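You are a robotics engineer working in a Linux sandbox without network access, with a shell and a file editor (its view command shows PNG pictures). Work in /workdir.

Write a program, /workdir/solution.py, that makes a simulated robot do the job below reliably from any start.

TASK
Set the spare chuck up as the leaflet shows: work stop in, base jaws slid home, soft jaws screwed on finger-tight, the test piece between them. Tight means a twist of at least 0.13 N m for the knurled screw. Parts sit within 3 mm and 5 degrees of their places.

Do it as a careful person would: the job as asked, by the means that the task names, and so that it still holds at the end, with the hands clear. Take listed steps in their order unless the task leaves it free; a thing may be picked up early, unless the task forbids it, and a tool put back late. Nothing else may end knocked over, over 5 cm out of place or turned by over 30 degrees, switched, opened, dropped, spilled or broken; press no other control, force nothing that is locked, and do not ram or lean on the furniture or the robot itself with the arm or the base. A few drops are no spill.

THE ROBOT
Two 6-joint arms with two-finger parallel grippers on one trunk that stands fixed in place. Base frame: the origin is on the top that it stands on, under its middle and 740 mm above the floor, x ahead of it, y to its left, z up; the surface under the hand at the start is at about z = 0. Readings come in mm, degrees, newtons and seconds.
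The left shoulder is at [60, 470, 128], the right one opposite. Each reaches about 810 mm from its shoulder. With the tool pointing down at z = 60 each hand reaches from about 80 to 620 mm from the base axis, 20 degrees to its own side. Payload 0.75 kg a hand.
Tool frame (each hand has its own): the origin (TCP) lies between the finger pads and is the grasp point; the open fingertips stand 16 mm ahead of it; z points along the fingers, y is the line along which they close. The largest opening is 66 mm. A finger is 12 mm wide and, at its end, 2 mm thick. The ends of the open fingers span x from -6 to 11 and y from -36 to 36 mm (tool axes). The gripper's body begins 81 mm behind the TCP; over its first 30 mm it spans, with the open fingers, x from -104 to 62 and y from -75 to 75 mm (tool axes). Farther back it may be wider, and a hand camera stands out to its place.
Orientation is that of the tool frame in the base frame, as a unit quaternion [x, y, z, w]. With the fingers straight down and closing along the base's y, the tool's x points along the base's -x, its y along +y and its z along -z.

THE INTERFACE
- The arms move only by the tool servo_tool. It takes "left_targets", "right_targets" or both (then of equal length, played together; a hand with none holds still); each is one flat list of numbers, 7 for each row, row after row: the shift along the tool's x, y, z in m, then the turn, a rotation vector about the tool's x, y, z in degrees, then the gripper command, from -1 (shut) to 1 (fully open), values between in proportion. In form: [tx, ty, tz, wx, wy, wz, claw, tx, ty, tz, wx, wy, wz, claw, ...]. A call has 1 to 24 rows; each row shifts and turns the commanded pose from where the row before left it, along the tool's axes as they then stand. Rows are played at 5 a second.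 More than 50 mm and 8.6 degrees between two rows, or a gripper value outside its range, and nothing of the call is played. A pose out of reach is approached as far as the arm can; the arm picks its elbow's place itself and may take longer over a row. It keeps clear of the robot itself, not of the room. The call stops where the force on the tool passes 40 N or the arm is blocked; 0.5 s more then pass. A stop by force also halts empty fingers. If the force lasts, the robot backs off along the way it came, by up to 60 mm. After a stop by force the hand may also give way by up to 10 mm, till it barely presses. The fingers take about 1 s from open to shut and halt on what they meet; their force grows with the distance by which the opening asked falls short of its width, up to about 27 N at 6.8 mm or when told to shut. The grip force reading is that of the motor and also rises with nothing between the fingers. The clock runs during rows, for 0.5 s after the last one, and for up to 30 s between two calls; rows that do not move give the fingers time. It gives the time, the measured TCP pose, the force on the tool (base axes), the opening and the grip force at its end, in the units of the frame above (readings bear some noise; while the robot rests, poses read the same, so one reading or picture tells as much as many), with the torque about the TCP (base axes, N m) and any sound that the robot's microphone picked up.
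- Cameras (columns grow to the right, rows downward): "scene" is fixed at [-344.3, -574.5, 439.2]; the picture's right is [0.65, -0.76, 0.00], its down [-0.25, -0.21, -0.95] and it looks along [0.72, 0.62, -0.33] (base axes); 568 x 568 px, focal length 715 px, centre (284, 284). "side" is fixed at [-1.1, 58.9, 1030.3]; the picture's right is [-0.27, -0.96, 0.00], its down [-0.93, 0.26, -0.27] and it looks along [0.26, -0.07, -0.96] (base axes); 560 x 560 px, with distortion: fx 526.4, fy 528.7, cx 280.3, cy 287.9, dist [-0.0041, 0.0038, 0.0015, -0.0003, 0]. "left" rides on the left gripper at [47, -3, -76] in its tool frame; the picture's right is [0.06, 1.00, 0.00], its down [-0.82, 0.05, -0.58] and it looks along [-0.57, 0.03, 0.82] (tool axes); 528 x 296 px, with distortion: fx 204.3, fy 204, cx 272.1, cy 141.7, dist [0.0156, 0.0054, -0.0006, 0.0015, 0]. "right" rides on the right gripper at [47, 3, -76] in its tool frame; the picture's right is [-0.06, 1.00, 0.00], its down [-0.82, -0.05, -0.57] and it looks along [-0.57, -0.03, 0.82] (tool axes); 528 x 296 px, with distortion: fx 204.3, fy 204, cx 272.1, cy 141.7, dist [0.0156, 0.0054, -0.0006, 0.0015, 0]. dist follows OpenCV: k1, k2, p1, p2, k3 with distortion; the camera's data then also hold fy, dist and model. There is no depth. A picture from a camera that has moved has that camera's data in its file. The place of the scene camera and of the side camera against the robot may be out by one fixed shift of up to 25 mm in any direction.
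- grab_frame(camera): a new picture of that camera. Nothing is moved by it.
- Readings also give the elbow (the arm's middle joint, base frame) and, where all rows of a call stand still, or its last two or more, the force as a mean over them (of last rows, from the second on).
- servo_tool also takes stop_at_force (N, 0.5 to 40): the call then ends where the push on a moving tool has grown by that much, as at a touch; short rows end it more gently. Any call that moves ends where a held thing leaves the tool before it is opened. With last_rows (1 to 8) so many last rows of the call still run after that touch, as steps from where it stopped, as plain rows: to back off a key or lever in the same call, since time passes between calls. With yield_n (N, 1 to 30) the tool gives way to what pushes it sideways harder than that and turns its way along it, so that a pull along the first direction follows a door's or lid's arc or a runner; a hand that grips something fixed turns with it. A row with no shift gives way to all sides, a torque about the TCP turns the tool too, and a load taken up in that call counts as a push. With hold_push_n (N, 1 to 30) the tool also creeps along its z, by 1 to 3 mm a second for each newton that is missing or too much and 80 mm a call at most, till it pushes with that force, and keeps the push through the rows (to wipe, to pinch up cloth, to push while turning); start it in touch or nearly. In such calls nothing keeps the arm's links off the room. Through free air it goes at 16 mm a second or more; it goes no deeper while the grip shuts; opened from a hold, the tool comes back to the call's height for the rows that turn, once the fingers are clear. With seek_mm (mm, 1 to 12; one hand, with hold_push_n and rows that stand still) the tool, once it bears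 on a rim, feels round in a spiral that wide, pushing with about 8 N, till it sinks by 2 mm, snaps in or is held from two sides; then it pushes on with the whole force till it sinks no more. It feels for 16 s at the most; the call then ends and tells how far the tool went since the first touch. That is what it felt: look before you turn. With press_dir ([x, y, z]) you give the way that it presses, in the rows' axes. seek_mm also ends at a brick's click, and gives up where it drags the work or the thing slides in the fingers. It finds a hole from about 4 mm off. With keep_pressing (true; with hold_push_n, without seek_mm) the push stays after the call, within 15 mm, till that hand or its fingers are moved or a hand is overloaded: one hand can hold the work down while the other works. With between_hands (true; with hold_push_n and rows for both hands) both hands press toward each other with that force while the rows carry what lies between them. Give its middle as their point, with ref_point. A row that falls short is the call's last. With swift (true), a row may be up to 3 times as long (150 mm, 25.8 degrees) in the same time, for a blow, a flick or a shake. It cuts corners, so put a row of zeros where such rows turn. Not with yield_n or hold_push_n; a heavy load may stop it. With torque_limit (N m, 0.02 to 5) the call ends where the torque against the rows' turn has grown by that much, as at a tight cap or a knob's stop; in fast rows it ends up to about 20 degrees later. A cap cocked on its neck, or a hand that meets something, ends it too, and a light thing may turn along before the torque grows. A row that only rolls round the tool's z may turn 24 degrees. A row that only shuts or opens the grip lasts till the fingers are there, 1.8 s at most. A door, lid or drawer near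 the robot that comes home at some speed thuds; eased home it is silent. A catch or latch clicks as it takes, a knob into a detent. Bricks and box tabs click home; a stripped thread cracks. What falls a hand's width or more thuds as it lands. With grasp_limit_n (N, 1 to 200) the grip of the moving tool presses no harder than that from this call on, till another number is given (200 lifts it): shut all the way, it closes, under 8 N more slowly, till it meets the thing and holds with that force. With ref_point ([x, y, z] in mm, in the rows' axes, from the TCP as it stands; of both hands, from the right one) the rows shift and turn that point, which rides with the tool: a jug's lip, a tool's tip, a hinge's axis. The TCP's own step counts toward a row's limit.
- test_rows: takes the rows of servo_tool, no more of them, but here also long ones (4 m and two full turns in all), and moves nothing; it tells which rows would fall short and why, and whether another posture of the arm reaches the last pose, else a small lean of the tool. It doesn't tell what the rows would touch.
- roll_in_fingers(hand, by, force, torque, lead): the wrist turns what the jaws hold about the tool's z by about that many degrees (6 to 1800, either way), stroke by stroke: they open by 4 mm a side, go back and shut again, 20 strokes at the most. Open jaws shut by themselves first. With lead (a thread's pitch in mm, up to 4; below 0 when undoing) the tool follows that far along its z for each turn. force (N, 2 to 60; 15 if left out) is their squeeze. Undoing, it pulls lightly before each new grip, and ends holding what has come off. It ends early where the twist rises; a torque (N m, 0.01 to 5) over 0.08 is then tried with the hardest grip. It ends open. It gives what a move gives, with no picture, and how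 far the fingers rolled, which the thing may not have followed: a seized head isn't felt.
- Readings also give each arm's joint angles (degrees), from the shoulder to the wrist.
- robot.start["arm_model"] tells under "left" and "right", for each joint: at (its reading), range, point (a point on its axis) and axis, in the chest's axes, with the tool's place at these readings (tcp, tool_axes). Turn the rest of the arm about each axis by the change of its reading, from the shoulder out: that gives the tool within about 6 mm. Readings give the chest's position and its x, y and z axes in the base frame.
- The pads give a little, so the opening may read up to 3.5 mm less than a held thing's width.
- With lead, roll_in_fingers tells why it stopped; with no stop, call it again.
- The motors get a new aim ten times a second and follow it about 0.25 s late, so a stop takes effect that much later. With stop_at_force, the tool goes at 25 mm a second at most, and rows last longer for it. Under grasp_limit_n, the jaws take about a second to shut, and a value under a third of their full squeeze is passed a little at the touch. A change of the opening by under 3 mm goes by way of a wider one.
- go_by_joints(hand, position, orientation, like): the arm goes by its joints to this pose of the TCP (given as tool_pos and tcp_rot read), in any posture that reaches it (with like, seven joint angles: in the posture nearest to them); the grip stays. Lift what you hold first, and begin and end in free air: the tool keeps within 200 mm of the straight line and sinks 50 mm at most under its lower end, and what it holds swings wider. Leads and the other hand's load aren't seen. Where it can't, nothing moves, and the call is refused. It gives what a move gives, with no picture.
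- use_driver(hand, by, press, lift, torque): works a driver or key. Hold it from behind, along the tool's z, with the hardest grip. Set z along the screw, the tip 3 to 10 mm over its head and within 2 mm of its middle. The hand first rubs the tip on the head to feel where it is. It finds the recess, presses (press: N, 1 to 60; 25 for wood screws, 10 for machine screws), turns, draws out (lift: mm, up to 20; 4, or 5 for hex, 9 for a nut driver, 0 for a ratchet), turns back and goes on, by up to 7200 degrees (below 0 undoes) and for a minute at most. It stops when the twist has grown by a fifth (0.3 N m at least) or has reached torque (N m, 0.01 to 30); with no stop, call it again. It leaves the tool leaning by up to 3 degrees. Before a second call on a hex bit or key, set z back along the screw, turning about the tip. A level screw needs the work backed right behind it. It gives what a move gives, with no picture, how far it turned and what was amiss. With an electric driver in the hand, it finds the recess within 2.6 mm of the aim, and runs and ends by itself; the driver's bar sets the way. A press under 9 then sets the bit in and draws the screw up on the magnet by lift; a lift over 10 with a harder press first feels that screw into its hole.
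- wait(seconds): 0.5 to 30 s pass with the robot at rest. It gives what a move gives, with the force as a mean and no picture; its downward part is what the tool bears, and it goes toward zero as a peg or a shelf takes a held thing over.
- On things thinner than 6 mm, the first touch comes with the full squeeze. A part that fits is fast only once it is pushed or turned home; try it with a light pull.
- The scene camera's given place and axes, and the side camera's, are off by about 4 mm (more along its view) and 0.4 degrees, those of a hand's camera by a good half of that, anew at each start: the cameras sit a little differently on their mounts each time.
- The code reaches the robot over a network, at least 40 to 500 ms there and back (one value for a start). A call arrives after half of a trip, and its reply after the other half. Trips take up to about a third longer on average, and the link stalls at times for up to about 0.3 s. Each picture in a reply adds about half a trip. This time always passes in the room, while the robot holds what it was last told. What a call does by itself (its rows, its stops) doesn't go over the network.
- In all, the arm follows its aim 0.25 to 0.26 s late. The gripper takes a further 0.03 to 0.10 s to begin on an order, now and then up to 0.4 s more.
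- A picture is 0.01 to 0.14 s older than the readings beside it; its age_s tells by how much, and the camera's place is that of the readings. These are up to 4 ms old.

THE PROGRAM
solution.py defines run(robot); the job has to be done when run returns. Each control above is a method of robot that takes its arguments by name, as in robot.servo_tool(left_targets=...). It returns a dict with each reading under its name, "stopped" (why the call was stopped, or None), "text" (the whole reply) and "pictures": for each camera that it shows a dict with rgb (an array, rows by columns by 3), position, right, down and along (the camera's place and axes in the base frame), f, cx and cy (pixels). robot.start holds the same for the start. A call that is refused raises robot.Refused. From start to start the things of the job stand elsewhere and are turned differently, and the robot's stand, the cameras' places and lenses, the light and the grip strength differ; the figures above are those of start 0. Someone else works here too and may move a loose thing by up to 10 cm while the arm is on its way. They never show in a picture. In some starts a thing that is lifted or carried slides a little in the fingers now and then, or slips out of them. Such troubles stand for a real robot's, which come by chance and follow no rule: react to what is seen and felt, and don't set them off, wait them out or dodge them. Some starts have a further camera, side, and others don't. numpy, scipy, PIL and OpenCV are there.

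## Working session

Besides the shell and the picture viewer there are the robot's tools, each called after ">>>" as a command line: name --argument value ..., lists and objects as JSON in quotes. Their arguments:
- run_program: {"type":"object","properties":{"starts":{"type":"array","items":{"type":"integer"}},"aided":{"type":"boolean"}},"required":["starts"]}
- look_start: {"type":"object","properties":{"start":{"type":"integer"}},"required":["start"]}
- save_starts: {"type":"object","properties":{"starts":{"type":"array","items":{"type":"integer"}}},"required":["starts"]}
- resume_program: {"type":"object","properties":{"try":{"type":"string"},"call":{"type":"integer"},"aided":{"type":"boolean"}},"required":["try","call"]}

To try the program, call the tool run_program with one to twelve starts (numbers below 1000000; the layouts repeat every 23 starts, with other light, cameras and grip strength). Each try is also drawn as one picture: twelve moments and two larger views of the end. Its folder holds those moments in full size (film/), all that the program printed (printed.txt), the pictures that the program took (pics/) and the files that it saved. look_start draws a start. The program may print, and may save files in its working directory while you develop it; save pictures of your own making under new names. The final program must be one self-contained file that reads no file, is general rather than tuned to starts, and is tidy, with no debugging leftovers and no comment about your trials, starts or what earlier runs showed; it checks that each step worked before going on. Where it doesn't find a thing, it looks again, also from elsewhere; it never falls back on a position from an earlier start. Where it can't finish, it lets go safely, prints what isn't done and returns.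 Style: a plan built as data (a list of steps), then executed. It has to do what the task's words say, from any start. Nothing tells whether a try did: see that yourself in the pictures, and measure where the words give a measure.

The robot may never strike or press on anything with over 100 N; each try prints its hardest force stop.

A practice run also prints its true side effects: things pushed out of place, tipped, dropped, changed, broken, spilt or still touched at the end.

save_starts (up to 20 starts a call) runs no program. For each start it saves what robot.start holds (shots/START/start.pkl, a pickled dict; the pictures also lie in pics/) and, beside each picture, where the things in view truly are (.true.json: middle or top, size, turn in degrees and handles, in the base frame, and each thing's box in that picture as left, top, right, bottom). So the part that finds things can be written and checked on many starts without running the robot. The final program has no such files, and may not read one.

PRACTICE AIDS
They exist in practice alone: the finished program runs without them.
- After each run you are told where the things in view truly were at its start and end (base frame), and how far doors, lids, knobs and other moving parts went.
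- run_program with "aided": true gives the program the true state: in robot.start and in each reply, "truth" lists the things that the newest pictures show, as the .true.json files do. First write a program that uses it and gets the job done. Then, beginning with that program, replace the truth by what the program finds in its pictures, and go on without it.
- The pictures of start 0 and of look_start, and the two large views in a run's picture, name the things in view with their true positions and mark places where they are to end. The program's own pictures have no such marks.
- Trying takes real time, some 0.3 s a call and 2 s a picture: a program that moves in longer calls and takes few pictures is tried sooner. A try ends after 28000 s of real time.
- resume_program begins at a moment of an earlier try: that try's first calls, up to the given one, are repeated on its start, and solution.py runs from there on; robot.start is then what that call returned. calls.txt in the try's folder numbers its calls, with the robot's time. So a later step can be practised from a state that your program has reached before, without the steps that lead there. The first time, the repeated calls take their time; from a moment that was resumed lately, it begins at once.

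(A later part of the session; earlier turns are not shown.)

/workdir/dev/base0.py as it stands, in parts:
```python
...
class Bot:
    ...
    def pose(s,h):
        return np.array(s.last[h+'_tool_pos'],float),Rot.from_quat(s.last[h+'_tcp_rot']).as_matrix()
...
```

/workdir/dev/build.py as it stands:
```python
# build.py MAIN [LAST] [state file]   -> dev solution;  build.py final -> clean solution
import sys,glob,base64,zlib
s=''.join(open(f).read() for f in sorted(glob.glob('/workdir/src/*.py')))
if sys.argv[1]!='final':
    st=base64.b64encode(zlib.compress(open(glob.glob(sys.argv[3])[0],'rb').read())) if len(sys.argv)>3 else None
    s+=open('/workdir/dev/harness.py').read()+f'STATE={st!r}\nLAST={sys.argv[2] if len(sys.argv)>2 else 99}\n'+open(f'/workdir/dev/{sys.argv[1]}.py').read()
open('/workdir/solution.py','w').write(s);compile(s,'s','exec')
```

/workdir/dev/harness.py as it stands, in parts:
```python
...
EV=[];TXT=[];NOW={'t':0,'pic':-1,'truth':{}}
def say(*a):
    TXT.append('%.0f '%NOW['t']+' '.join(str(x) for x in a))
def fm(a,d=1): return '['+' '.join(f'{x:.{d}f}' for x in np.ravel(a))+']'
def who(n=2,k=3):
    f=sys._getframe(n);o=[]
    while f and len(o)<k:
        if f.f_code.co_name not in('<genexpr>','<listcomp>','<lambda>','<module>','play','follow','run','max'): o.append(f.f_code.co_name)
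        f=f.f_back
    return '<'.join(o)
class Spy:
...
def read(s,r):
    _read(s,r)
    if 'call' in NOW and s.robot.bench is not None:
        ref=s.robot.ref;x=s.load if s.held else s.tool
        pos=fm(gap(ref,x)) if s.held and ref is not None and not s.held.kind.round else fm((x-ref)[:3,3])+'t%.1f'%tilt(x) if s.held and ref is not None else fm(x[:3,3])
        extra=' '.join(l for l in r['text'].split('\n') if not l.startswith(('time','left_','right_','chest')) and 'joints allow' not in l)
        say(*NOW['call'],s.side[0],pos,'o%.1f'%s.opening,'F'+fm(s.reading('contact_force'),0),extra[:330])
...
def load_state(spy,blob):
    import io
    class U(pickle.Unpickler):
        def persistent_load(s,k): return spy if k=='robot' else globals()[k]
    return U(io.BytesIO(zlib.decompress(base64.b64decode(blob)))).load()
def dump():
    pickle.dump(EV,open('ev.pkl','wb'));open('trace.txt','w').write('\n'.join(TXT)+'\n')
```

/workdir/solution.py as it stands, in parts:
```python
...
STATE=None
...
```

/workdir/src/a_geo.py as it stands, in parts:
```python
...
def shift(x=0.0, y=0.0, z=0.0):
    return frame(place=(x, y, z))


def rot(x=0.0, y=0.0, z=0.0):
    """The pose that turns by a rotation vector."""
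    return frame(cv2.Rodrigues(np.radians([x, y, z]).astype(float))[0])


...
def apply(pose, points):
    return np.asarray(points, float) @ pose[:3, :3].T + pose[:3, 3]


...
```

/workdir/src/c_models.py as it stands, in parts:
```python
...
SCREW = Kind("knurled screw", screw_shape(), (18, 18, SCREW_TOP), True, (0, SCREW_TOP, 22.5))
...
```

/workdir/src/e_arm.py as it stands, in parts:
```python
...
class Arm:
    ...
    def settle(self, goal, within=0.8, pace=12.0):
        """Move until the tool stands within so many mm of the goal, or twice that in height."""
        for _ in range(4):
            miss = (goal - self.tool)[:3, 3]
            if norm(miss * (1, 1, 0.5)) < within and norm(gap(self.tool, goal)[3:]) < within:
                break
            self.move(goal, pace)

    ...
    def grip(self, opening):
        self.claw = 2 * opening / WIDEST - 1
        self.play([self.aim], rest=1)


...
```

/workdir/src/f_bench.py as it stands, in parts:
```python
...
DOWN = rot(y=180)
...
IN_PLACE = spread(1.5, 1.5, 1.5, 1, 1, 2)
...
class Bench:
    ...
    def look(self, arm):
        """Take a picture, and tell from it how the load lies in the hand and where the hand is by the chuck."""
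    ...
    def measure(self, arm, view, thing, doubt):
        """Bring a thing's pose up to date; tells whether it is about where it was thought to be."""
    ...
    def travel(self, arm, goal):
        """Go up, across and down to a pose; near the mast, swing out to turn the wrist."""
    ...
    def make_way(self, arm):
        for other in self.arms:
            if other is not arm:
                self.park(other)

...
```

View /workdir/v/a.png

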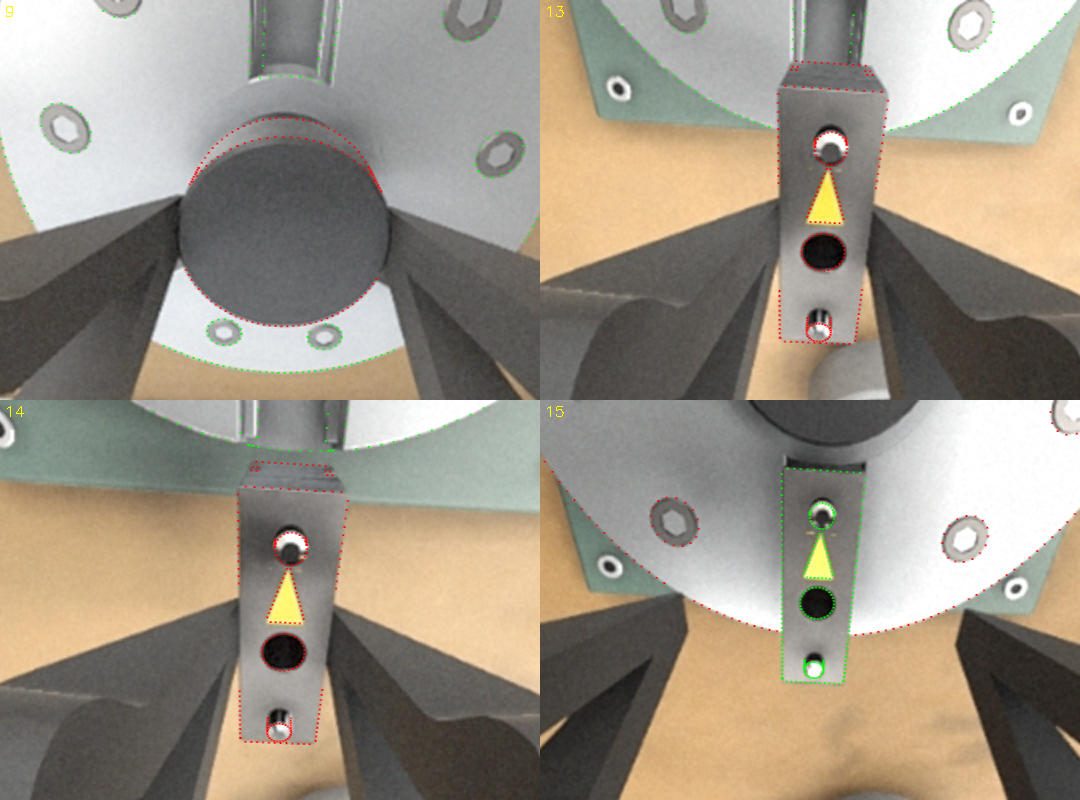

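```bash
cd /workdir && ls runs/010*/ && tail -3 runs/010*/calls.txt | cut -c1-150 && python3 dev/build.py m1 10 'runs/010*/state_2_*'
```

```text
calls.txt
ev.pkl
film
film.png
pics
printed.txt
solution.py
state_0_16.bin
state_1_41.bin
state_2_70.bin
trace.txt
68 115.3 s servo_tool
69 116.8 s servo_tool
70 117.0 s grab_frame
```

>>> resume_program --try "010_start0" --call 70 --aided true

```text
start 0: the program ran to its end; ended at 599 s after 318 calls; force stops 0; side effects: none; picture: runs/011_start0/film.png
truly, at the start (base frame, mm): work stop middle [418.0, 185.0, 17.0], turned -116.0 degrees; base jaw middle [218.0, 205.0, 21.0], turned -159.0 degrees; soft jaw middle [186.0, -137.0, 15.0], turned -27.0 degrees; base jaw middle [217.0, 273.0, 21.0], turned 140.0 degrees; soft jaw middle [282.0, -127.0, 15.0], turned -6.0 degrees; base jaw middle [330.0, 320.0, 21.0], turned 170.0 degrees; soft jaw middle [252.0, -280.0, 15.0], turned -1.0 degrees; test piece middle [361.0, 384.0, 24.0], turned -95.0 degrees; knurled screw middle [377.0, -195.0, 25.0], turned -93.0 degrees; knurled screw middle [374.0, -245.0, 25.0], turned -93.0 degrees; knurled screw middle [372.0, -294.0, 25.0], turned -93.0 degrees; screw holder middle [374.0, -245.0, 12.0], turned -93.0 degrees; parts bin middle [535.0, -440.0, 63.0], turned -90.0 degrees; leaflet middle [570.0, 34.0, 133.0], turned -90.0 degrees
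truly, at the end (base frame, mm): work stop middle [285.0, 50.0, 69.0], turned 48.0 degrees; base jaw middle [225.0, 50.0, 69.0], turned -180.0 degrees; soft jaw middle [227.0, 50.0, 97.0], turned -180.0 degrees; base jaw middle [316.0, 104.0, 69.0], turned 60.0 degrees; soft jaw middle [315.0, 102.0, 97.0], turned 61.0 degrees; base jaw middle [330.0, -227.0, 10.0], turned 85.0 degrees; soft jaw middle [312.0, 1.0, 85.0], turned -52.0 degrees; test piece middle [361.0, 384.0, 24.0], turned -95.0 degrees; knurled screw middle [222.0, 50.0, 102.0], turned -58.0 degrees; knurled screw middle [318.0, 106.0, 102.0], turned 30.0 degrees; knurled screw middle [310.0, 1.0, 101.0], turned 59.0 degrees; leaflet middle [570.0, 34.0, 133.0], turned -90.0 degrees; screw holder middle [374.0, -245.0, 12.0], turned -93.0 degrees; g clamp middle [595.0, 490.0, 13.0], turned -80.0 degrees
158 DONE base jaw [-0.6 0.4 0.6 0.0 -0.1 -0.0]
254 DONE base jaw [0.2 0.0 13.0 -0.1 -1.1 0.2]
311 DONE soft jaw [0.2 -0.0 -1.5 -0.2 -1.5 -0.1]
350 DONE soft jaw [0.6 -0.2 -0.7 -0.1 -0.0 -0.1]
385 DONE soft jaw [1.1 -1.2 -11.2 -0.8 -0.7 -0.2]
515 DONE knurled screw [0.3 0.7 1.0 0.1 -0.0 0.0]
556 DONE knurled screw [1.2 -0.4 0.8 0.2 -0.1 -0.1]
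599 DONE knurled screw [2.1 -0.9 1.2 -0.3 -0.1 -0.1]
```

```bash
cd /workdir && sed -n '1,/STATE 4/p' runs/011*/trace.txt | grep -v -e 'grip<' -e 'travel' | cut -c1-200 | awk 'NR>12'
```

```text
143   pic 3 look chuck 0.89 115 [-0.0 0.2 -0.1 -0.0 0.0 0.0]
145 18  press<slide 4 l [48.2 0.4 -0.6 0.1 5.1 0.1] o19.8 F[-2 3 -3] 
147 19  press<slide 6 l [46.1 0.1 -2.3 -0.2 5.0 0.2] o19.8 F[2 2 2] 
148 20  press<slide 4 l [42.9 0.0 -0.0 -0.3 0.1 -0.2] o19.8 F[-1 4 -4] 
150 21  press<slide 3 l [41.6 -0.2 -0.1 -0.2 0.0 -0.0] o19.8 F[-1 6 -3] 
153 22  press<slide 12 l [-1.2 0.0 1.2 -0.2 0.2 0.0] o19.8 F[2 8 -2] 
154 23  let_go<slide 1 l [-1.3 -0.0 1.2 -0.2 0.2 0.0] o19.8 F[2 -2 -2] 
157 25  move<let_go 6 l [298.6 96.4 116.3] o27.7 F[1 -1 -2] 
158   pic 4 look chuck 0.95 214 [-0.2 -0.3 -0.0 0.0 0.1 -0.0]
158   pic 4 measure base jaw 0.76 190 [0.7 0.4 -0.6 0.2 -0.3 -0.0]
158 DONE base jaw [-0.6 0.4 0.6 0.0 -0.1 -0.0]
158 === STATE 3 call 27
164   pic 5 measure base jaw 0.82 216 [1.9 -0.4 -0.2 -0.0 0.1 0.6]
168 33  move<settle 4 l [312.7 317.9 64.9] o37.8 F[0 1 2] 
168   pic 6 measure base jaw 0.76 230 [-0.2 -0.3 0.4 -0.2 0.2 -0.1]
170 35  move<settle 5 l [313.4 317.6 43.3] o37.8 F[0 0 2] 
173 37  move<pick 6 l [-273.7 174.0 -24.3 -0.3 0.3 -129.9] o19.8 F[1 0 -6] 
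179   pic 7 see_load base jaw 0.78 208 [-0.6 -0.0 0.3 -0.1 0.1 -0.2]
179   pic 7 look chuck 0.90 52 [-0.1 0.2 -0.0 -0.0 -0.0 -0.0]
181 41  move<settle 5 l [57.7 -0.7 31.0 0.1 1.8 -0.2] o19.8 F[0 -0 -1] 
182 42  move<settle 2 l [54.4 -0.7 22.3 -0.0 3.2 -0.1] o19.8 F[-1 1 -2] 
183 43  move<settle 2 l [55.5 -0.7 24.8 -0.1 2.9 0.0] o19.8 F[2 -4 -4] 
184 44  move<settle 2 l [55.6 0.3 27.7 0.2 2.7 0.2] o19.8 F[1 -3 -4] 
186 45  move<settle 6 l [52.9 -0.7 4.2 -0.1 4.6 0.1] o19.8 F[-3 6 -4] 
188 46  move<settle 2 l [53.0 -0.5 4.2 -0.0 4.6 -0.1] o19.8 F[-3 5 -3] 
189 47  move<settle 2 l [53.0 -0.4 4.0 -0.1 4.6 0.1] o19.8 F[-1 0 -2] 
190 48  move<settle 2 l [52.5 0.0 -0.1 0.1 5.1 0.1] o19.8 F[-4 6 -4] 
190   pic 8 see_load base jaw 0.76 202 [-0.1 0.0 0.1 -0.1 -0.0 0.1]
190   pic 8 look chuck 0.66 27 [0.3 -0.5 0.2 0.0 0.0 -0.1]
191 50  move<settle 2 l [52.2 -0.1 0.4 0.0 4.9 -0.3] o19.8 F[0 2 -2] 
192 51  move<settle 2 l [52.3 0.7 0.5 0.2 4.9 0.1] o19.8 F[-2 5 -3] 
194 52  move<settle 2 l [52.8 0.3 -0.5 0.0 4.8 0.1] o19.8 F[1 -1 -2] 
195 53  press<slide 4 l [49.1 -0.4 -5.4 -0.1 5.2 -0.2] o19.8 F[6 -11 -2] 
197 54  press<slide 5 l [47.2 0.5 -7.9 0.0 5.1 -0.0] o19.8 F[6 -12 -2] 
199 55  press<slide 7 l [45.1 0.7 -3.8 0.1 0.3 -0.2] o19.8 F[6 -9 -2] 
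201 56  press<slide 5 l [43.6 0.3 -1.0 -0.0 -0.3 -0.2] o19.8 F[7 -11 -1] 
202 57  move<settle 4 l [53.4 -0.9 -1.6 -0.1 5.0 -0.1] o19.8 F[-3 6 -4] 
202   pic 9 see_load base jaw 0.32 84 [0.1 -0.1 -0.7 0.0 -0.3 -0.4]
202   pic 9 look chuck 0.76 28 [0.2 0.2 -0.1 -0.0 0.0 -0.0]
204 59  move<settle 2 l [51.9 0.1 -6.7 0.1 5.1 0.2] o19.8 F[1 -1 -5] 
205 60  move<settle 3 l [53.5 -0.1 3.3 0.1 4.1 -0.3] o19.8 F[3 -8 -2] 
206 61  move<settle 2 l [53.4 -0.6 2.3 -0.2 4.3 -0.0] o19.8 F[-1 1 -1] 
207 62  move<settle 2 l [53.7 0.3 -1.9 0.1 4.3 -0.0] o19.8 F[0 -2 -2] 
209 63  press<slide 4 l [47.7 0.3 -6.2 -0.0 5.6 -0.0] o19.8 F[5 -8 -3] 
210 64  press<slide 4 l [45.5 0.5 -11.6 0.1 5.5 -0.0] o19.8 F[6 -8 -2] 
213 65  press<slide 8 l [44.4 0.2 -4.6 0.0 0.4 0.4] o19.8 F[4 -8 -2] 
214 66  press<slide 5 l [43.1 -0.0 -1.5 -0.1 0.1 -0.2] o19.8 F[8 -12 -2] 
216 67  move<settle 4 l [53.4 -0.4 -1.6 0.0 4.4 -0.0] o19.8 F[-4 7 -5] 
216   pic 10 see_load base jaw 0.36 96 [0.9 -0.0 1.2 -0.0 -3.1 0.4]
216   pic 10 look chuck 0.78 29 [0.1 0.1 -0.0 -0.0 -0.0 -0.0]
218 69  move<settle 2 l [55.1 -0.0 -2.2 -0.0 1.4 -0.1] o19.8 F[-1 1 -1] 
219 70  move<settle 2 l [57.5 -0.3 2.8 -0.0 0.6 0.1] o19.8 F[-1 2 -5] 
220 71  move<settle 2 l [57.4 -0.2 5.8 -0.0 0.6 0.1] o19.8 F[-1 2 -4] 
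221 72  move<settle 3 l [55.4 0.3 -0.1 0.1 1.2 0.1] o19.8 F[0 -1 -2] 
223 73  press<slide 4 l [49.1 0.5 -2.0 0.1 2.8 0.0] o19.8 F[-0 0 -4] 
224 74  press<slide 4 l [44.5 -0.6 -10.4 -0.2 4.5 0.0] o19.8 F[-4 6 -4] 
226 75  press<slide 7 l [44.4 0.2 -3.2 0.1 0.7 0.1] o19.8 F[5 -9 -2] 
228 76  press<slide 4 l [43.0 0.4 -1.3 0.0 -0.1 0.1] o19.8 F[7 -12 -2] 
229 77  move<settle 4 l [57.3 -1.1 0.5 -0.0 0.7 -0.3] o19.8 F[1 0 -2] 
230 78  move<settle 2 l [55.2 -1.1 -2.8 -0.1 1.3 -0.1] o19.8 F[2 -3 -2] 
232 79  move<settle 2 l [56.1 -1.1 2.4 -0.1 1.1 0.0] o19.8 F[-1 4 -4] 
233 80  move<settle 2 l [55.8 -0.3 -1.3 0.1 1.2 0.1] o19.8 F[5 -7 -3] 
233   pic 11 see_load base jaw 0.37 98 [-0.4 -0.1 0.5 -0.1 0.1 0.3]
233   pic 11 look chuck 0.71 22 [-0.2 0.1 -0.0 -0.0 -0.0 0.0]
234 82  move<settle 2 l [55.7 -0.7 1.7 -0.1 1.2 0.0] o19.8 F[-2 3 -2] 
235 83  move<settle 2 l [55.4 -0.2 -0.5 0.1 1.2 -0.2] o19.8 F[2 -6 -3] 
236 84  move<settle 2 l [54.6 -0.3 0.2 -0.1 1.4 0.2] o19.8 F[1 -2 -2] 
237 85  move<settle 2 l [55.3 -0.6 -2.0 -0.0 1.3 -0.2] o19.8 F[-2 4 -4] 
239 86  press<slide 4 l [50.0 -0.6 2.0 -0.1 2.5 0.2] o19.8 F[3 -5 -3] 
241 87  press<slide 8 l [44.7 -0.3 -9.7 -0.1 4.2 -0.1] o19.8 F[1 -1 -2] 
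243 88  press<slide 7 l [44.0 0.0 -1.7 0.1 0.4 0.0] o19.8 F[4 -8 -3] 
245 89  press<slide 3 l [41.9 -0.1 0.6 0.2 -0.1 0.0] o19.8 F[6 -11 -4] 
248 90  press<slide 12 l [0.3 0.1 13.0 -0.0 -1.0 0.2] o19.8 F[4 -7 3] 
249 91  let_go<slide 1 l [0.2 0.0 13.0 -0.1 -1.1 0.2] o19.8 F[-0 -0 -4] 
252 93  move<let_go 6 l [301.7 -7.4 133.1] o27.7 F[1 0 -2] 
254   pic 12 look chuck 0.98 101 [-0.6 0.1 -0.0 -0.0 0.0 0.1]
254   pic 12 measure base jaw 0.30 80 [2.4 0.0 -3.1 0.1 -0.0 0.3]
254 DONE base jaw [0.2 0.0 13.0 -0.1 -1.1 0.2]
254 === STATE 4 call 95
```

```bash
cd /workdir && sed -n '/STATE 4/,/STATE 5/p' runs/011*/trace.txt | grep -v -e 'travel' | cut -c1-150;  sed -n '/STATE 7/,/STATE 9/p' runs/011*/trace.txt | grep -v -e 'grip<' -e 'travel' -e 'settle' -e 'look chuck'| cut -c1-150
```

```text
254 === STATE 4 call 95
258 97  grip<pick 2 r [277.1 -399.5 232.1] o65.9 F[-0 0 1] 
263   pic 13 look chuck 0.00 0 [0.0 0.0 0.0 0.0 0.0 0.0]
263   pic 13 measure soft jaw 0.91 179 [0.8 1.1 1.3 -0.0 -0.1 0.4]
264 101  grip<pick 2 r [164.9 -136.5 75.7] o42.1 F[-1 1 1] 
266 102  move<settle 3 r [166.9 -136.2 55.4] o42.1 F[1 1 2] 
266   pic 14 look chuck 0.00 0 [0.0 0.0 0.0 0.0 0.0 0.0]
266   pic 14 measure soft jaw 0.95 186 [0.2 -0.2 -0.1 -0.1 -0.1 0.0]
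268 104  move<settle 7 r [167.0 -136.7 21.8] o42.1 F[-1 0 1] 
270 105  grip<pick 2 r [166.8 -137.1 20.8] o23.0 F[1 1 10] 
272 106  move<pick 6 r [43.0 187.9 -53.4 -1.6 -1.2 153.0] o23.0 F[0 -1 -4] 
280   pic 15 see_load soft jaw 0.76 149 [0.5 -0.0 -0.5 -0.2 -0.6 0.2]
280   pic 15 look chuck 0.97 110 [0.1 0.1 0.1 -0.2 0.0 -0.1]
282 111  move<settle 4 r [-0.8 -0.5 10.4 -0.4 0.0 -0.1] o23.0 F[0 2 2] 
282   pic 16 see_load soft jaw 0.80 158 [0.2 0.1 -0.4 0.3 -0.0 0.1]
282   pic 16 look chuck 1.00 107 [0.2 0.3 -0.1 -0.1 -0.0 0.0]
284 113  move<settle 2 r [-0.3 1.6 10.7 0.3 -0.1 0.4] o23.0 F[1 1 -2] 
285 114  move<settle 2 r [-0.7 -1.2 10.9 -0.4 0.2 -0.2] o23.0 F[-2 -5 -1] 
286 115  move<settle 2 r [-0.2 -0.0 9.9 0.1 -0.0 0.1] o23.0 F[-2 -5 -2] 
288 116  press<lower 5 r [0.2 -1.4 5.9 -0.3 -0.1 -0.0] o23.0 F[1 4 5] 
291 117  stir<lower 11 r [-0.9 -1.7 4.9 -0.4 -0.0 0.1] o23.0 F[2 3 3] 
294 118  stir<lower 11 r [-0.4 1.1 5.3 0.2 -0.1 -0.2] o23.0 F[0 -3 -2] 
295 119  move<settle 3 r [-0.8 -0.4 14.3 -0.2 -0.1 0.2] o23.0 F[-2 -7 -2] 
296 120  move<settle 2 r [-0.8 -0.5 14.5 -0.2 0.1 0.2] o23.0 F[0 -0 -3] 
297 121  move<settle 2 r [-0.6 -0.7 10.4 -0.1 -0.0 -0.2] o23.0 F[1 5 1] 
297   pic 17 see_load soft jaw 0.75 136 [0.2 0.2 0.5 0.3 -1.8 -0.1]
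297   pic 17 look chuck 1.00 108 [0.0 -0.1 0.0 -0.0 -0.0 0.0]
298 123  move<settle 2 r [-0.9 0.0 10.3 -0.1 -0.2 -0.2] o23.0 F[3 8 1] 
300 124  move<settle 2 r [-0.9 0.3 10.5 0.1 -0.2 0.0] o23.0 F[1 -0 -1] 
301 125  move<settle 2 r [-1.3 -0.4 10.6 -0.1 0.2 0.0] o23.0 F[3 8 0] 
302 126  move<settle 2 r [0.8 0.6 12.7 0.1 -0.4 -0.0] o23.0 F[-1 -4 -3] 
304 127  press<lower 7 r [0.2 0.2 1.0 0.4 -0.2 0.2] o23.0 F[-0 -2 1] 
305 128  press<lower 2 r [-0.1 0.1 -2.2 0.3 -0.2 0.1] o23.0 F[1 1 14] 
306 129  let_go<lower 1 r [0.0 0.2 -2.1 0.3 -0.2 0.1] o23.0 F[-1 -3 -2] 
307 130  grip<let_go 2 r [218.5 46.9 101.8] o32.0 F[-0 -2 -1] 
309 131  move<let_go 7 r [218.1 46.5 135.4] o32.0 F[-2 -7 -2] 
311 132  grip<let_go 2 r [218.2 46.7 135.5] o65.9 F[-2 -6 -1] 
311   pic 18 look chuck 0.99 132 [-0.1 -0.0 -0.1 -0.1 -0.0 0.0]
311   pic 18 measure soft jaw 0.86 170 [0.2 -0.2 0.6 -0.4 -1.3 -0.2]
311 DONE soft jaw [0.2 -0.0 -1.5 -0.2 -1.5 -0.1]
311 === STATE 5 call 133
385 === STATE 7 call 185
395   pic 29 measure knurled screw 0.95 145 [-1.6 -2.5 0.4 -0.0 -0.1 -0.0]
398   pic 30 measure knurled screw 0.94 143 [-0.2 0.1 0.4 -0.0 -0.1 -0.0]
404 196  move<pick 6 r [156.5 -245.6 -49.2]t0.3 o16.6 F[-1 -0 -3] 
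408   pic 31 see_load knurled screw 0.82 69 [0.0 0.1 0.2 -0.0 -0.2 -0.0]
410   pic 32 see_load knurled screw 0.88 74 [0.0 0.1 -0.0 0.1 0.0 -0.0]
417 206  press<lower 5 r [0.7 0.9 10.2]t0.5 o16.6 F[2 7 0] 
419 207  press<lower 5 r [0.1 -0.3 1.8]t0.1 o16.6 F[2 5 6] 
422 208  stir<lower 11 r [0.0 -0.3 1.7]t0.4 o16.6 F[-1 -6 0] 
426   pic 33 see_load knurled screw 0.86 72 [-0.2 0.0 -0.1 -0.1 0.2 -0.0]
430 215  press<lower 6 r [0.2 0.5 12.1]t0.4 o16.6 F[4 8 1] 
433 216  stir<lower 11 r [0.3 -0.0 11.2]t0.4 o16.6 F[-0 -3 -1] 
435 217  press<lower 5 r [-0.1 -0.2 1.4]t0.3 o16.6 F[-1 0 14] 
438 218  stir<lower 11 r [-0.2 -0.5 1.5]t0.3 o16.6 F[-2 -4 -3] 
442   pic 34 see_load knurled screw 0.79 66 [-0.0 0.2 0.1 0.3 -0.1 -0.0]
448 227  press<lower 5 r [0.2 1.0 12.7]t0.5 o16.6 F[3 7 2] 
451 228  stir<lower 11 r [1.0 0.6 11.3]t0.5 o16.6 F[-1 -3 -2] 
453 229  press<lower 5 r [0.1 -0.4 1.6]t0.3 o16.6 F[-0 3 7] 
456 230  stir<lower 11 r [0.1 -0.4 1.7]t0.4 o16.6 F[1 -4 4] 
457   pic 35 see_load knurled screw 0.81 68 [0.1 0.0 -0.2 0.1 -0.0 0.0]
460 233  press<lower 6 r [1.5 0.5 14.8]t0.8 o16.6 F[3 7 2] 
462 234  stir<lower 11 r [0.4 0.1 11.8]t0.6 o16.6 F[1 3 1] 
465 235  stir<lower 11 r [-0.1 -0.9 11.9]t0.5 o16.6 F[2 5 0] 
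467   pic 36 see_load knurled screw 0.82 69 [0.0 0.1 0.0 0.2 -0.0 -0.0]
473 242  press<lower 5 r [1.5 1.5 14.7]t0.8 o16.6 F[2 7 3] 
476 243  stir<lower 11 r [1.3 0.6 14.2]t0.7 o16.6 F[-1 -6 -2] 
479 244  stir<lower 11 r [0.1 0.4 10.6]t0.4 o16.6 F[2 4 0] 
481 245  press<lower 5 r [-0.1 -0.2 1.7]t0.4 o16.6 F[2 4 10] 
484 246  stir<lower 11 r [-0.5 -1.3 1.6]t0.3 o16.6 F[-2 -6 -2] 
486   pic 37 see_load knurled screw 0.83 70 [0.0 -0.1 -0.1 -0.2 0.0 0.0]
491 252  press<lower 6 r [-0.9 0.7 15.0]t1.1 o16.6 F[2 6 3] 
494 253  stir<lower 11 r [0.3 0.3 12.4]t0.8 o16.6 F[2 1 0] 
497 254  stir<lower 11 r [-1.3 -1.1 12.4]t0.5 o16.6 F[-0 -2 -1] 
498   pic 38 see_load knurled screw 0.81 68 [0.2 -0.1 -0.0 -0.1 -0.2 0.0]
502 258  press<lower 6 r [0.9 0.6 14.2]t0.7 o16.6 F[3 8 3] 
504 259  stir<lower 11 r [0.4 -0.5 11.1]t0.5 o16.6 F[-1 -1 0] 
506 260  press<lower 5 r [-0.3 -0.4 1.3]t0.1 o16.6 F[0 -2 13] 
509 261  stir<lower 11 r [-0.3 -0.4 1.3]t0.3 o16.6 F[1 -0 6] 
510 262  let_go<lower 1 r [-0.3 -1.4 1.6]t0.0 o16.6 F[-0 1 -5] 
513 264  move<let_go 6 r [204.1 46.0 150.7] o25.6 F[-3 -8 -3] 
515   pic 39 measure knurled screw 0.91 139 [-0.0 -0.7 -0.6 -0.1 -0.1 -0.0]
515 DONE knurled screw [0.3 0.7 1.0 0.1 -0.0 0.0]
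515 === STATE 8 call 266
527   pic 40 measure knurled screw 0.98 122 [-0.4 3.4 0.4 0.0 -0.0 -0.0]
530   pic 41 measure knurled screw 0.97 120 [0.4 -0.1 -0.1 0.1 -0.1 -0.0]
536 277  move<pick 6 r [59.7 -349.5 -49.9]t0.3 o16.6 F[-1 -0 -3] 
542   pic 42 see_load knurled screw 0.92 114 [0.0 0.3 -0.4 0.2 -0.2 -0.0]
544   pic 43 see_load knurled screw 0.94 117 [0.1 0.2 -0.0 0.3 -0.1 -0.0]
549 285  press<lower 6 r [0.4 -0.4 7.8]t0.2 o16.6 F[0 0 1] 
550 286  press<lower 4 r [0.6 0.6 0.5]t0.2 o16.6 F[2 2 11] 
552 287  let_go<lower 1 r [0.5 0.7 0.6]t0.2 o16.6 F[-1 -1 -2] 
555 289  move<let_go 6 r [301.0 100.3 155.6] o25.6 F[0 1 -1] 
556   pic 44 measure knurled screw 0.88 136 [0.4 -0.3 0.2 0.1 -0.1 0.0]
556 DONE knurled screw [1.2 -0.4 0.8 0.2 -0.1 -0.1]
556 === STATE 9 call 291
```

```bash
cd /workdir && cat > dev/m2.py <<'E'
def run(robot):
    spy=Spy(robot)
    try:
        bench,first,seats=load_state(spy,STATE);spy.bench=bench
        arm=bench.arms[0];bench.make_way(arm);s=seats[SCREW.name,180]
        def at(z,a): return shift(*apply(s.pose,(0,0,20))[:2],z+17)@rot(z=a)@DOWN
        bench.travel(arm,at(130,45));bench.measure(arm,bench.look(arm),s,IN_PLACE);say('screw',fm(s.pose[:3,3]))
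        arm.grip(27);arm.settle(at(113,45),.6,5)
        for k in [dict(by=90),dict(by=360,lead=1.5,torque=.2),dict(by=1800,lead=1.5,torque=.2)]:
            r=spy.roll_in_fingers(hand='left',**k);arm.read(r);say(fm(arm.joints),r['stopped']);print(r['text'][:50],TXT[-2][-330:],{k:v for k,v in r.items() if not k.startswith(('left','right','chest','text','pict','truth'))})
            bench.measure(arm,bench.look(arm),s,IN_PLACE);say('screw',fm(s.pose[:3,3]));print([ (t['centre'],t['yaw']) for t in [e for e in EV if e[0]=='pic'][-1][4] if t['name']==SCREW.name][:1])
    except Exception: print(traceback.format_exc()[-700:])
    finally: dump()
E
python3 dev/build.py m2 10 'runs/011*/state_10_*'
```

```text
(no output)
```

>>> resume_program --try "011_start0" --call 318 --aided true

```text
start 0: the program ran to its end; ended at 576 s after 13 calls; force stops 0; side effects: none; picture: runs/012_start0/film.png
truly, at the start (base frame, mm): work stop middle [418.0, 185.0, 17.0], turned -116.0 degrees; base jaw middle [218.0, 205.0, 21.0], turned -159.0 degrees; soft jaw middle [186.0, -137.0, 15.0], turned -27.0 degrees; base jaw middle [217.0, 273.0, 21.0], turned 140.0 degrees; soft jaw middle [282.0, -127.0, 15.0], turned -6.0 degrees; base jaw middle [330.0, 320.0, 21.0], turned 170.0 degrees; soft jaw middle [252.0, -280.0, 15.0], turned -1.0 degrees; test piece middle [361.0, 384.0, 24.0], turned -95.0 degrees; knurled screw middle [377.0, -195.0, 25.0], turned -93.0 degrees; knurled screw middle [374.0, -245.0, 25.0], turned -93.0 degrees; knurled screw middle [372.0, -294.0, 25.0], turned -93.0 degrees; screw holder middle [374.0, -245.0, 12.0], turned -93.0 degrees; parts bin middle [535.0, -440.0, 63.0], turned -90.0 degrees; leaflet middle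 [570.0, 34.0, 133.0], turned -90.0 degrees
truly, at the end (base frame, mm): work stop middle [285.0, 50.0, 69.0], turned 48.0 degrees; base jaw middle [223.0, 50.0, 69.0], turned -180.0 degrees; soft jaw middle [226.0, 50.0, 97.0], turned 180.0 degrees; base jaw middle [315.0, 103.0, 69.0], turned 60.0 degrees; soft jaw middle [314.0, 101.0, 97.0], turned 60.0 degrees; base jaw middle [330.0, -227.0, 10.0], turned 85.0 degrees; soft jaw middle [312.0, 2.0, 85.0], turned -52.0 degrees; test piece middle [361.0, 384.0, 24.0], turned -95.0 degrees; knurled screw middle [220.0, 50.0, 102.0], turned 114.0 degrees; knurled screw middle [374.0, -245.0, 25.0], turned -93.0 degrees; knurled screw middle [372.0, -295.0, 25.0], turned -93.0 degrees; leaflet middle [570.0, 34.0, 133.0], turned -90.0 degrees; screw holder middle [374.0, -245.0, 12.0], turned -93.0 degrees
time: 505.0
left_tool_pos: [224.3, 56.7, 127.7]
le 505 8 roll_ _run_code<_run_module_as_main 0 l [205.4 47.0 129.7] o28.1 F[0 2 -0] fingers rolled: 90.0 strokes: 2 {'stopped': None, 'time': 505.0, 'fingers rolled': 90.0, 'strokes': 2}
[([221.0, 50.0, 102.0], -144.0)]
time: 541.1
left_tool_pos: [228.0, 52.8, 135.8]
le 541 10 roll_ _run_code<_run_module_as_main 0 l [208.9 43.1 137.6] o65.9 F[-1 0 -0] stops so far: 1 stopped: the arm was blocked (hand on the other arm); the commanded pose is now the measured one fingers rolled: 80.0 strokes: 2 {'stopped': 'the arm was blocked (hand on the other arm); the commanded pose is now the measured one', 'time': 541.1, 'stops so far': 1, 'fingers rolled': 80.0, 'strokes': 2}
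[([220.0, 50.0, 102.0], 117.0)]
time: 575.6
left_tool_pos: [226.9, 48.6, 146.2]
le 576 12 roll_ _run_code<_run_module_as_main 0 l [208.2 39.0 148.2] o65.9 F[1 -3 1] stops so far: 2 stopped: the arm was blocked (hand on the other arm); the commanded pose is now the measured one fingers rolled: 0.0 strokes: 1 {'stopped': 'the arm was blocked (hand on the other arm); the commanded pose is now the measured one', 'time': 575.6, 'stops so far': 2, 'fingers rolled': 0.0, 'strokes': 1}
[([220.0, 50.0, 102.0], 114.0)]
```

```bash
cd /workdir && cut -c1-130 runs/012*/trace.txt | tail -24
```

```text
488 1  travel<park 12 r [91.8 58.8 231.4] o65.9 F[-0 -4 -1] right hand out of reach, approached as far as the arm can: row 4 (row 
491 2  travel<_run_code 12 l [207.1 45.4 161.3] o65.9 F[-2 5 -1] 
492 3  move<travel 2 l [206.6 44.9 147.1] o65.9 F[-0 -1 1] 
492   pic 0 look chuck 0.99 195 [0.6 -0.2 0.1 -0.0 -0.0 0.0]
492   pic 0 measure knurled screw 0.94 144 [0.7 -0.2 -0.2 0.0 0.3 0.0]
492 screw [206.2 46.6 82.4]
494 5  grip<_run_code 2 l [206.4 45.1 146.1] o26.6 F[0 -0 1] 
496 6  move<settle 5 l [206.5 45.8 130.5] o26.6 F[-0 0 2] 
497 7  move<settle 2 l [206.1 46.1 129.8] o26.6 F[1 -2 -0] 
505 8 roll_ _run_code<_run_module_as_main 0 l [205.4 47.0 129.7] o28.1 F[0 2 -0] fingers rolled: 90.0 strokes: 2
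505 [-68.5 20.3 81.5 0.4 80.7 -24.2] None
505   pic 1 look chuck 0.97 134 [0.1 -0.0 0.1 -0.0 0.0 -0.1]
505   pic 1 measure knurled screw 0.91 138 [0.2 -0.1 -0.1 0.3 0.1 -0.0]
505 screw [206.0 46.7 82.3]
541 10 roll_ _run_code<_run_module_as_main 0 l [208.9 43.1 137.6] o65.9 F[-1 0 -0] stops so far: 1 stopped: the arm was blocked (h
541 [-68.4 21.4 78.2 0.7 83.5 82.1] the arm was blocked (hand on the other arm); the commanded pose is now the measured one
541   pic 2 look chuck 1.00 114 [-0.3 -0.1 -0.2 -0.0 -0.0 0.0]
541   pic 2 measure knurled screw 0.86 130 [0.6 0.2 -0.2 -0.1 -0.6 -0.0]
541 screw [205.5 46.4 82.1]
576 12 roll_ _run_code<_run_module_as_main 0 l [208.2 39.0 148.2] o65.9 F[1 -3 1] stops so far: 2 stopped: the arm was blocked (ha
576 [-68.6 22.2 75.0 0.5 86.6 88.2] the arm was blocked (hand on the other arm); the commanded pose is now the measured one
576   pic 3 look chuck 1.00 124 [0.2 -0.0 -0.1 -0.1 -0.0 0.0]
576   pic 3 measure knurled screw 0.92 140 [0.1 -0.2 -0.3 -0.3 -0.2 -0.0]
576 screw [205.3 46.6 81.9]
```

```bash
cd /workdir && tail -1 runs/011*/calls.txt && python3 - <<'E'
p='/workdir/dev/harness.py';s=open(p).read()
s=s.replace("s.n=0;","s.n=CALL0;").replace("'<module>','play'","'<module>','_run_code','_run_module_as_main','play'")
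open(p,'w').write(s)
p='/workdir/dev/build.py';s=open(p).read()
s=s.replace("f'STATE={st!r}","f'CALL0={glob.glob(sys.argv[3])[0].split(\"_\")[-1][:-4] if st else 0}\\nSTATE={st!r}")
s+="if len(sys.argv)>3: print(glob.glob(sys.argv[3])[0])\n"
open(p,'w').write(s)
E
sed -i 's/print(r\[.text.\]\[:50\],TXT.*$/pass/' dev/m2.py; python3 dev/build.py m2 10 'runs/011*/state_10_*'
```

```text
388 599.2 s grab_frame
runs/011_start0/state_10_318.bin
```

>>> resume_program --try "011_start0" --call 388 --aided true

```text
start 0: the program ran to its end; ended at 709 s after 14 calls; force stops 0; side effects: none; picture: runs/013_start0/film.png
truly, at the start (base frame, mm): work stop middle [418.0, 185.0, 17.0], turned -116.0 degrees; base jaw middle [218.0, 205.0, 21.0], turned -159.0 degrees; soft jaw middle [186.0, -137.0, 15.0], turned -27.0 degrees; base jaw middle [217.0, 273.0, 21.0], turned 140.0 degrees; soft jaw middle [282.0, -127.0, 15.0], turned -6.0 degrees; base jaw middle [330.0, 320.0, 21.0], turned 170.0 degrees; soft jaw middle [252.0, -280.0, 15.0], turned -1.0 degrees; test piece middle [361.0, 384.0, 24.0], turned -95.0 degrees; knurled screw middle [377.0, -195.0, 25.0], turned -93.0 degrees; knurled screw middle [374.0, -245.0, 25.0], turned -93.0 degrees; knurled screw middle [372.0, -294.0, 25.0], turned -93.0 degrees; screw holder middle [374.0, -245.0, 12.0], turned -93.0 degrees; parts bin middle [535.0, -440.0, 63.0], turned -90.0 degrees; leaflet middle [570.0, 34.0, 133.0], turned -90.0 degrees
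truly, at the end (base frame, mm): work stop middle [285.0, 50.0, 69.0], turned 48.0 degrees; base jaw middle [225.0, 50.0, 69.0], turned -180.0 degrees; soft jaw middle [228.0, 50.0, 97.0], turned -180.0 degrees; base jaw middle [316.0, 104.0, 69.0], turned 60.0 degrees; soft jaw middle [315.0, 102.0, 97.0], turned 61.0 degrees; base jaw middle [330.0, -227.0, 10.0], turned 85.0 degrees; soft jaw middle [312.0, 1.0, 85.0], turned -52.0 degrees; test piece middle [361.0, 384.0, 24.0], turned -95.0 degrees; knurled screw middle [222.0, 50.0, 99.0], turned 149.0 degrees; knurled screw middle [318.0, 106.0, 102.0], turned 30.0 degrees; knurled screw middle [310.0, 1.0, 101.0], turned 59.0 degrees; screw holder middle [374.0, -245.0, 12.0], turned -93.0 degrees; parts bin middle [535.0, -440.0, 63.0], turned -90.0 degrees; leaflet middle [570.0, 34.0, 133.0], turned -90.0 degrees
[([222.0, 50.0, 102.0], -147.0)]
[([222.0, 50.0, 101.0], -143.0)]
[([222.0, 50.0, 99.0], 149.0)]
```

```bash
cd /workdir && cut -c1-330 runs/013*/trace.txt | tail -17 | grep -v 'look chuck'
```

```text
612 325  move<settle 2 l [206.9 47.0 128.7] o26.6 F[2 -2 -1] 
613 326  move<settle 2 l [207.1 46.5 130.3] o26.6 F[-0 0 -2] 
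620 327 roll_  0 l [207.0 45.7 131.8] o28.1 F[-0 -1 -1] fingers rolled: 90.0 strokes: 2
620 [-68.3 20.0 81.5 0.1 80.2 -23.9] None
620   pic 1 measure knurled screw 0.93 141 [0.0 0.4 -0.2 0.4 -0.1 0.0]
620 screw [207.2 46.3 82.4]
649 329 roll_  0 l [204.0 45.0 124.3] o28.1 F[-0 1 -0] fingers rolled: 360.0 strokes: 4
649 [-68.3 19.6 83.6 -0.7 77.5 84.3] None
649   pic 2 measure knurled screw 0.89 136 [0.1 0.2 -1.1 -0.1 -0.5 0.0]
649 screw [207.1 46.1 81.3]
709 331 roll_  0 l [209.0 46.8 128.1] o65.9 F[-0 1 1] stopped: the force on the tool changed by as much as was asked; the commanded pose is now the measured one fingers rolled: 430.0 strokes: 3
709 [-67.8 19.7 82.6 -0.2 78.9 53.8] the force on the tool changed by as much as was asked; the commanded pose is now the measured one
709   pic 3 measure knurled screw 0.94 143 [0.0 -0.2 -2.0 0.4 0.0 0.0]
709 screw [207.0 46.3 79.4]
```

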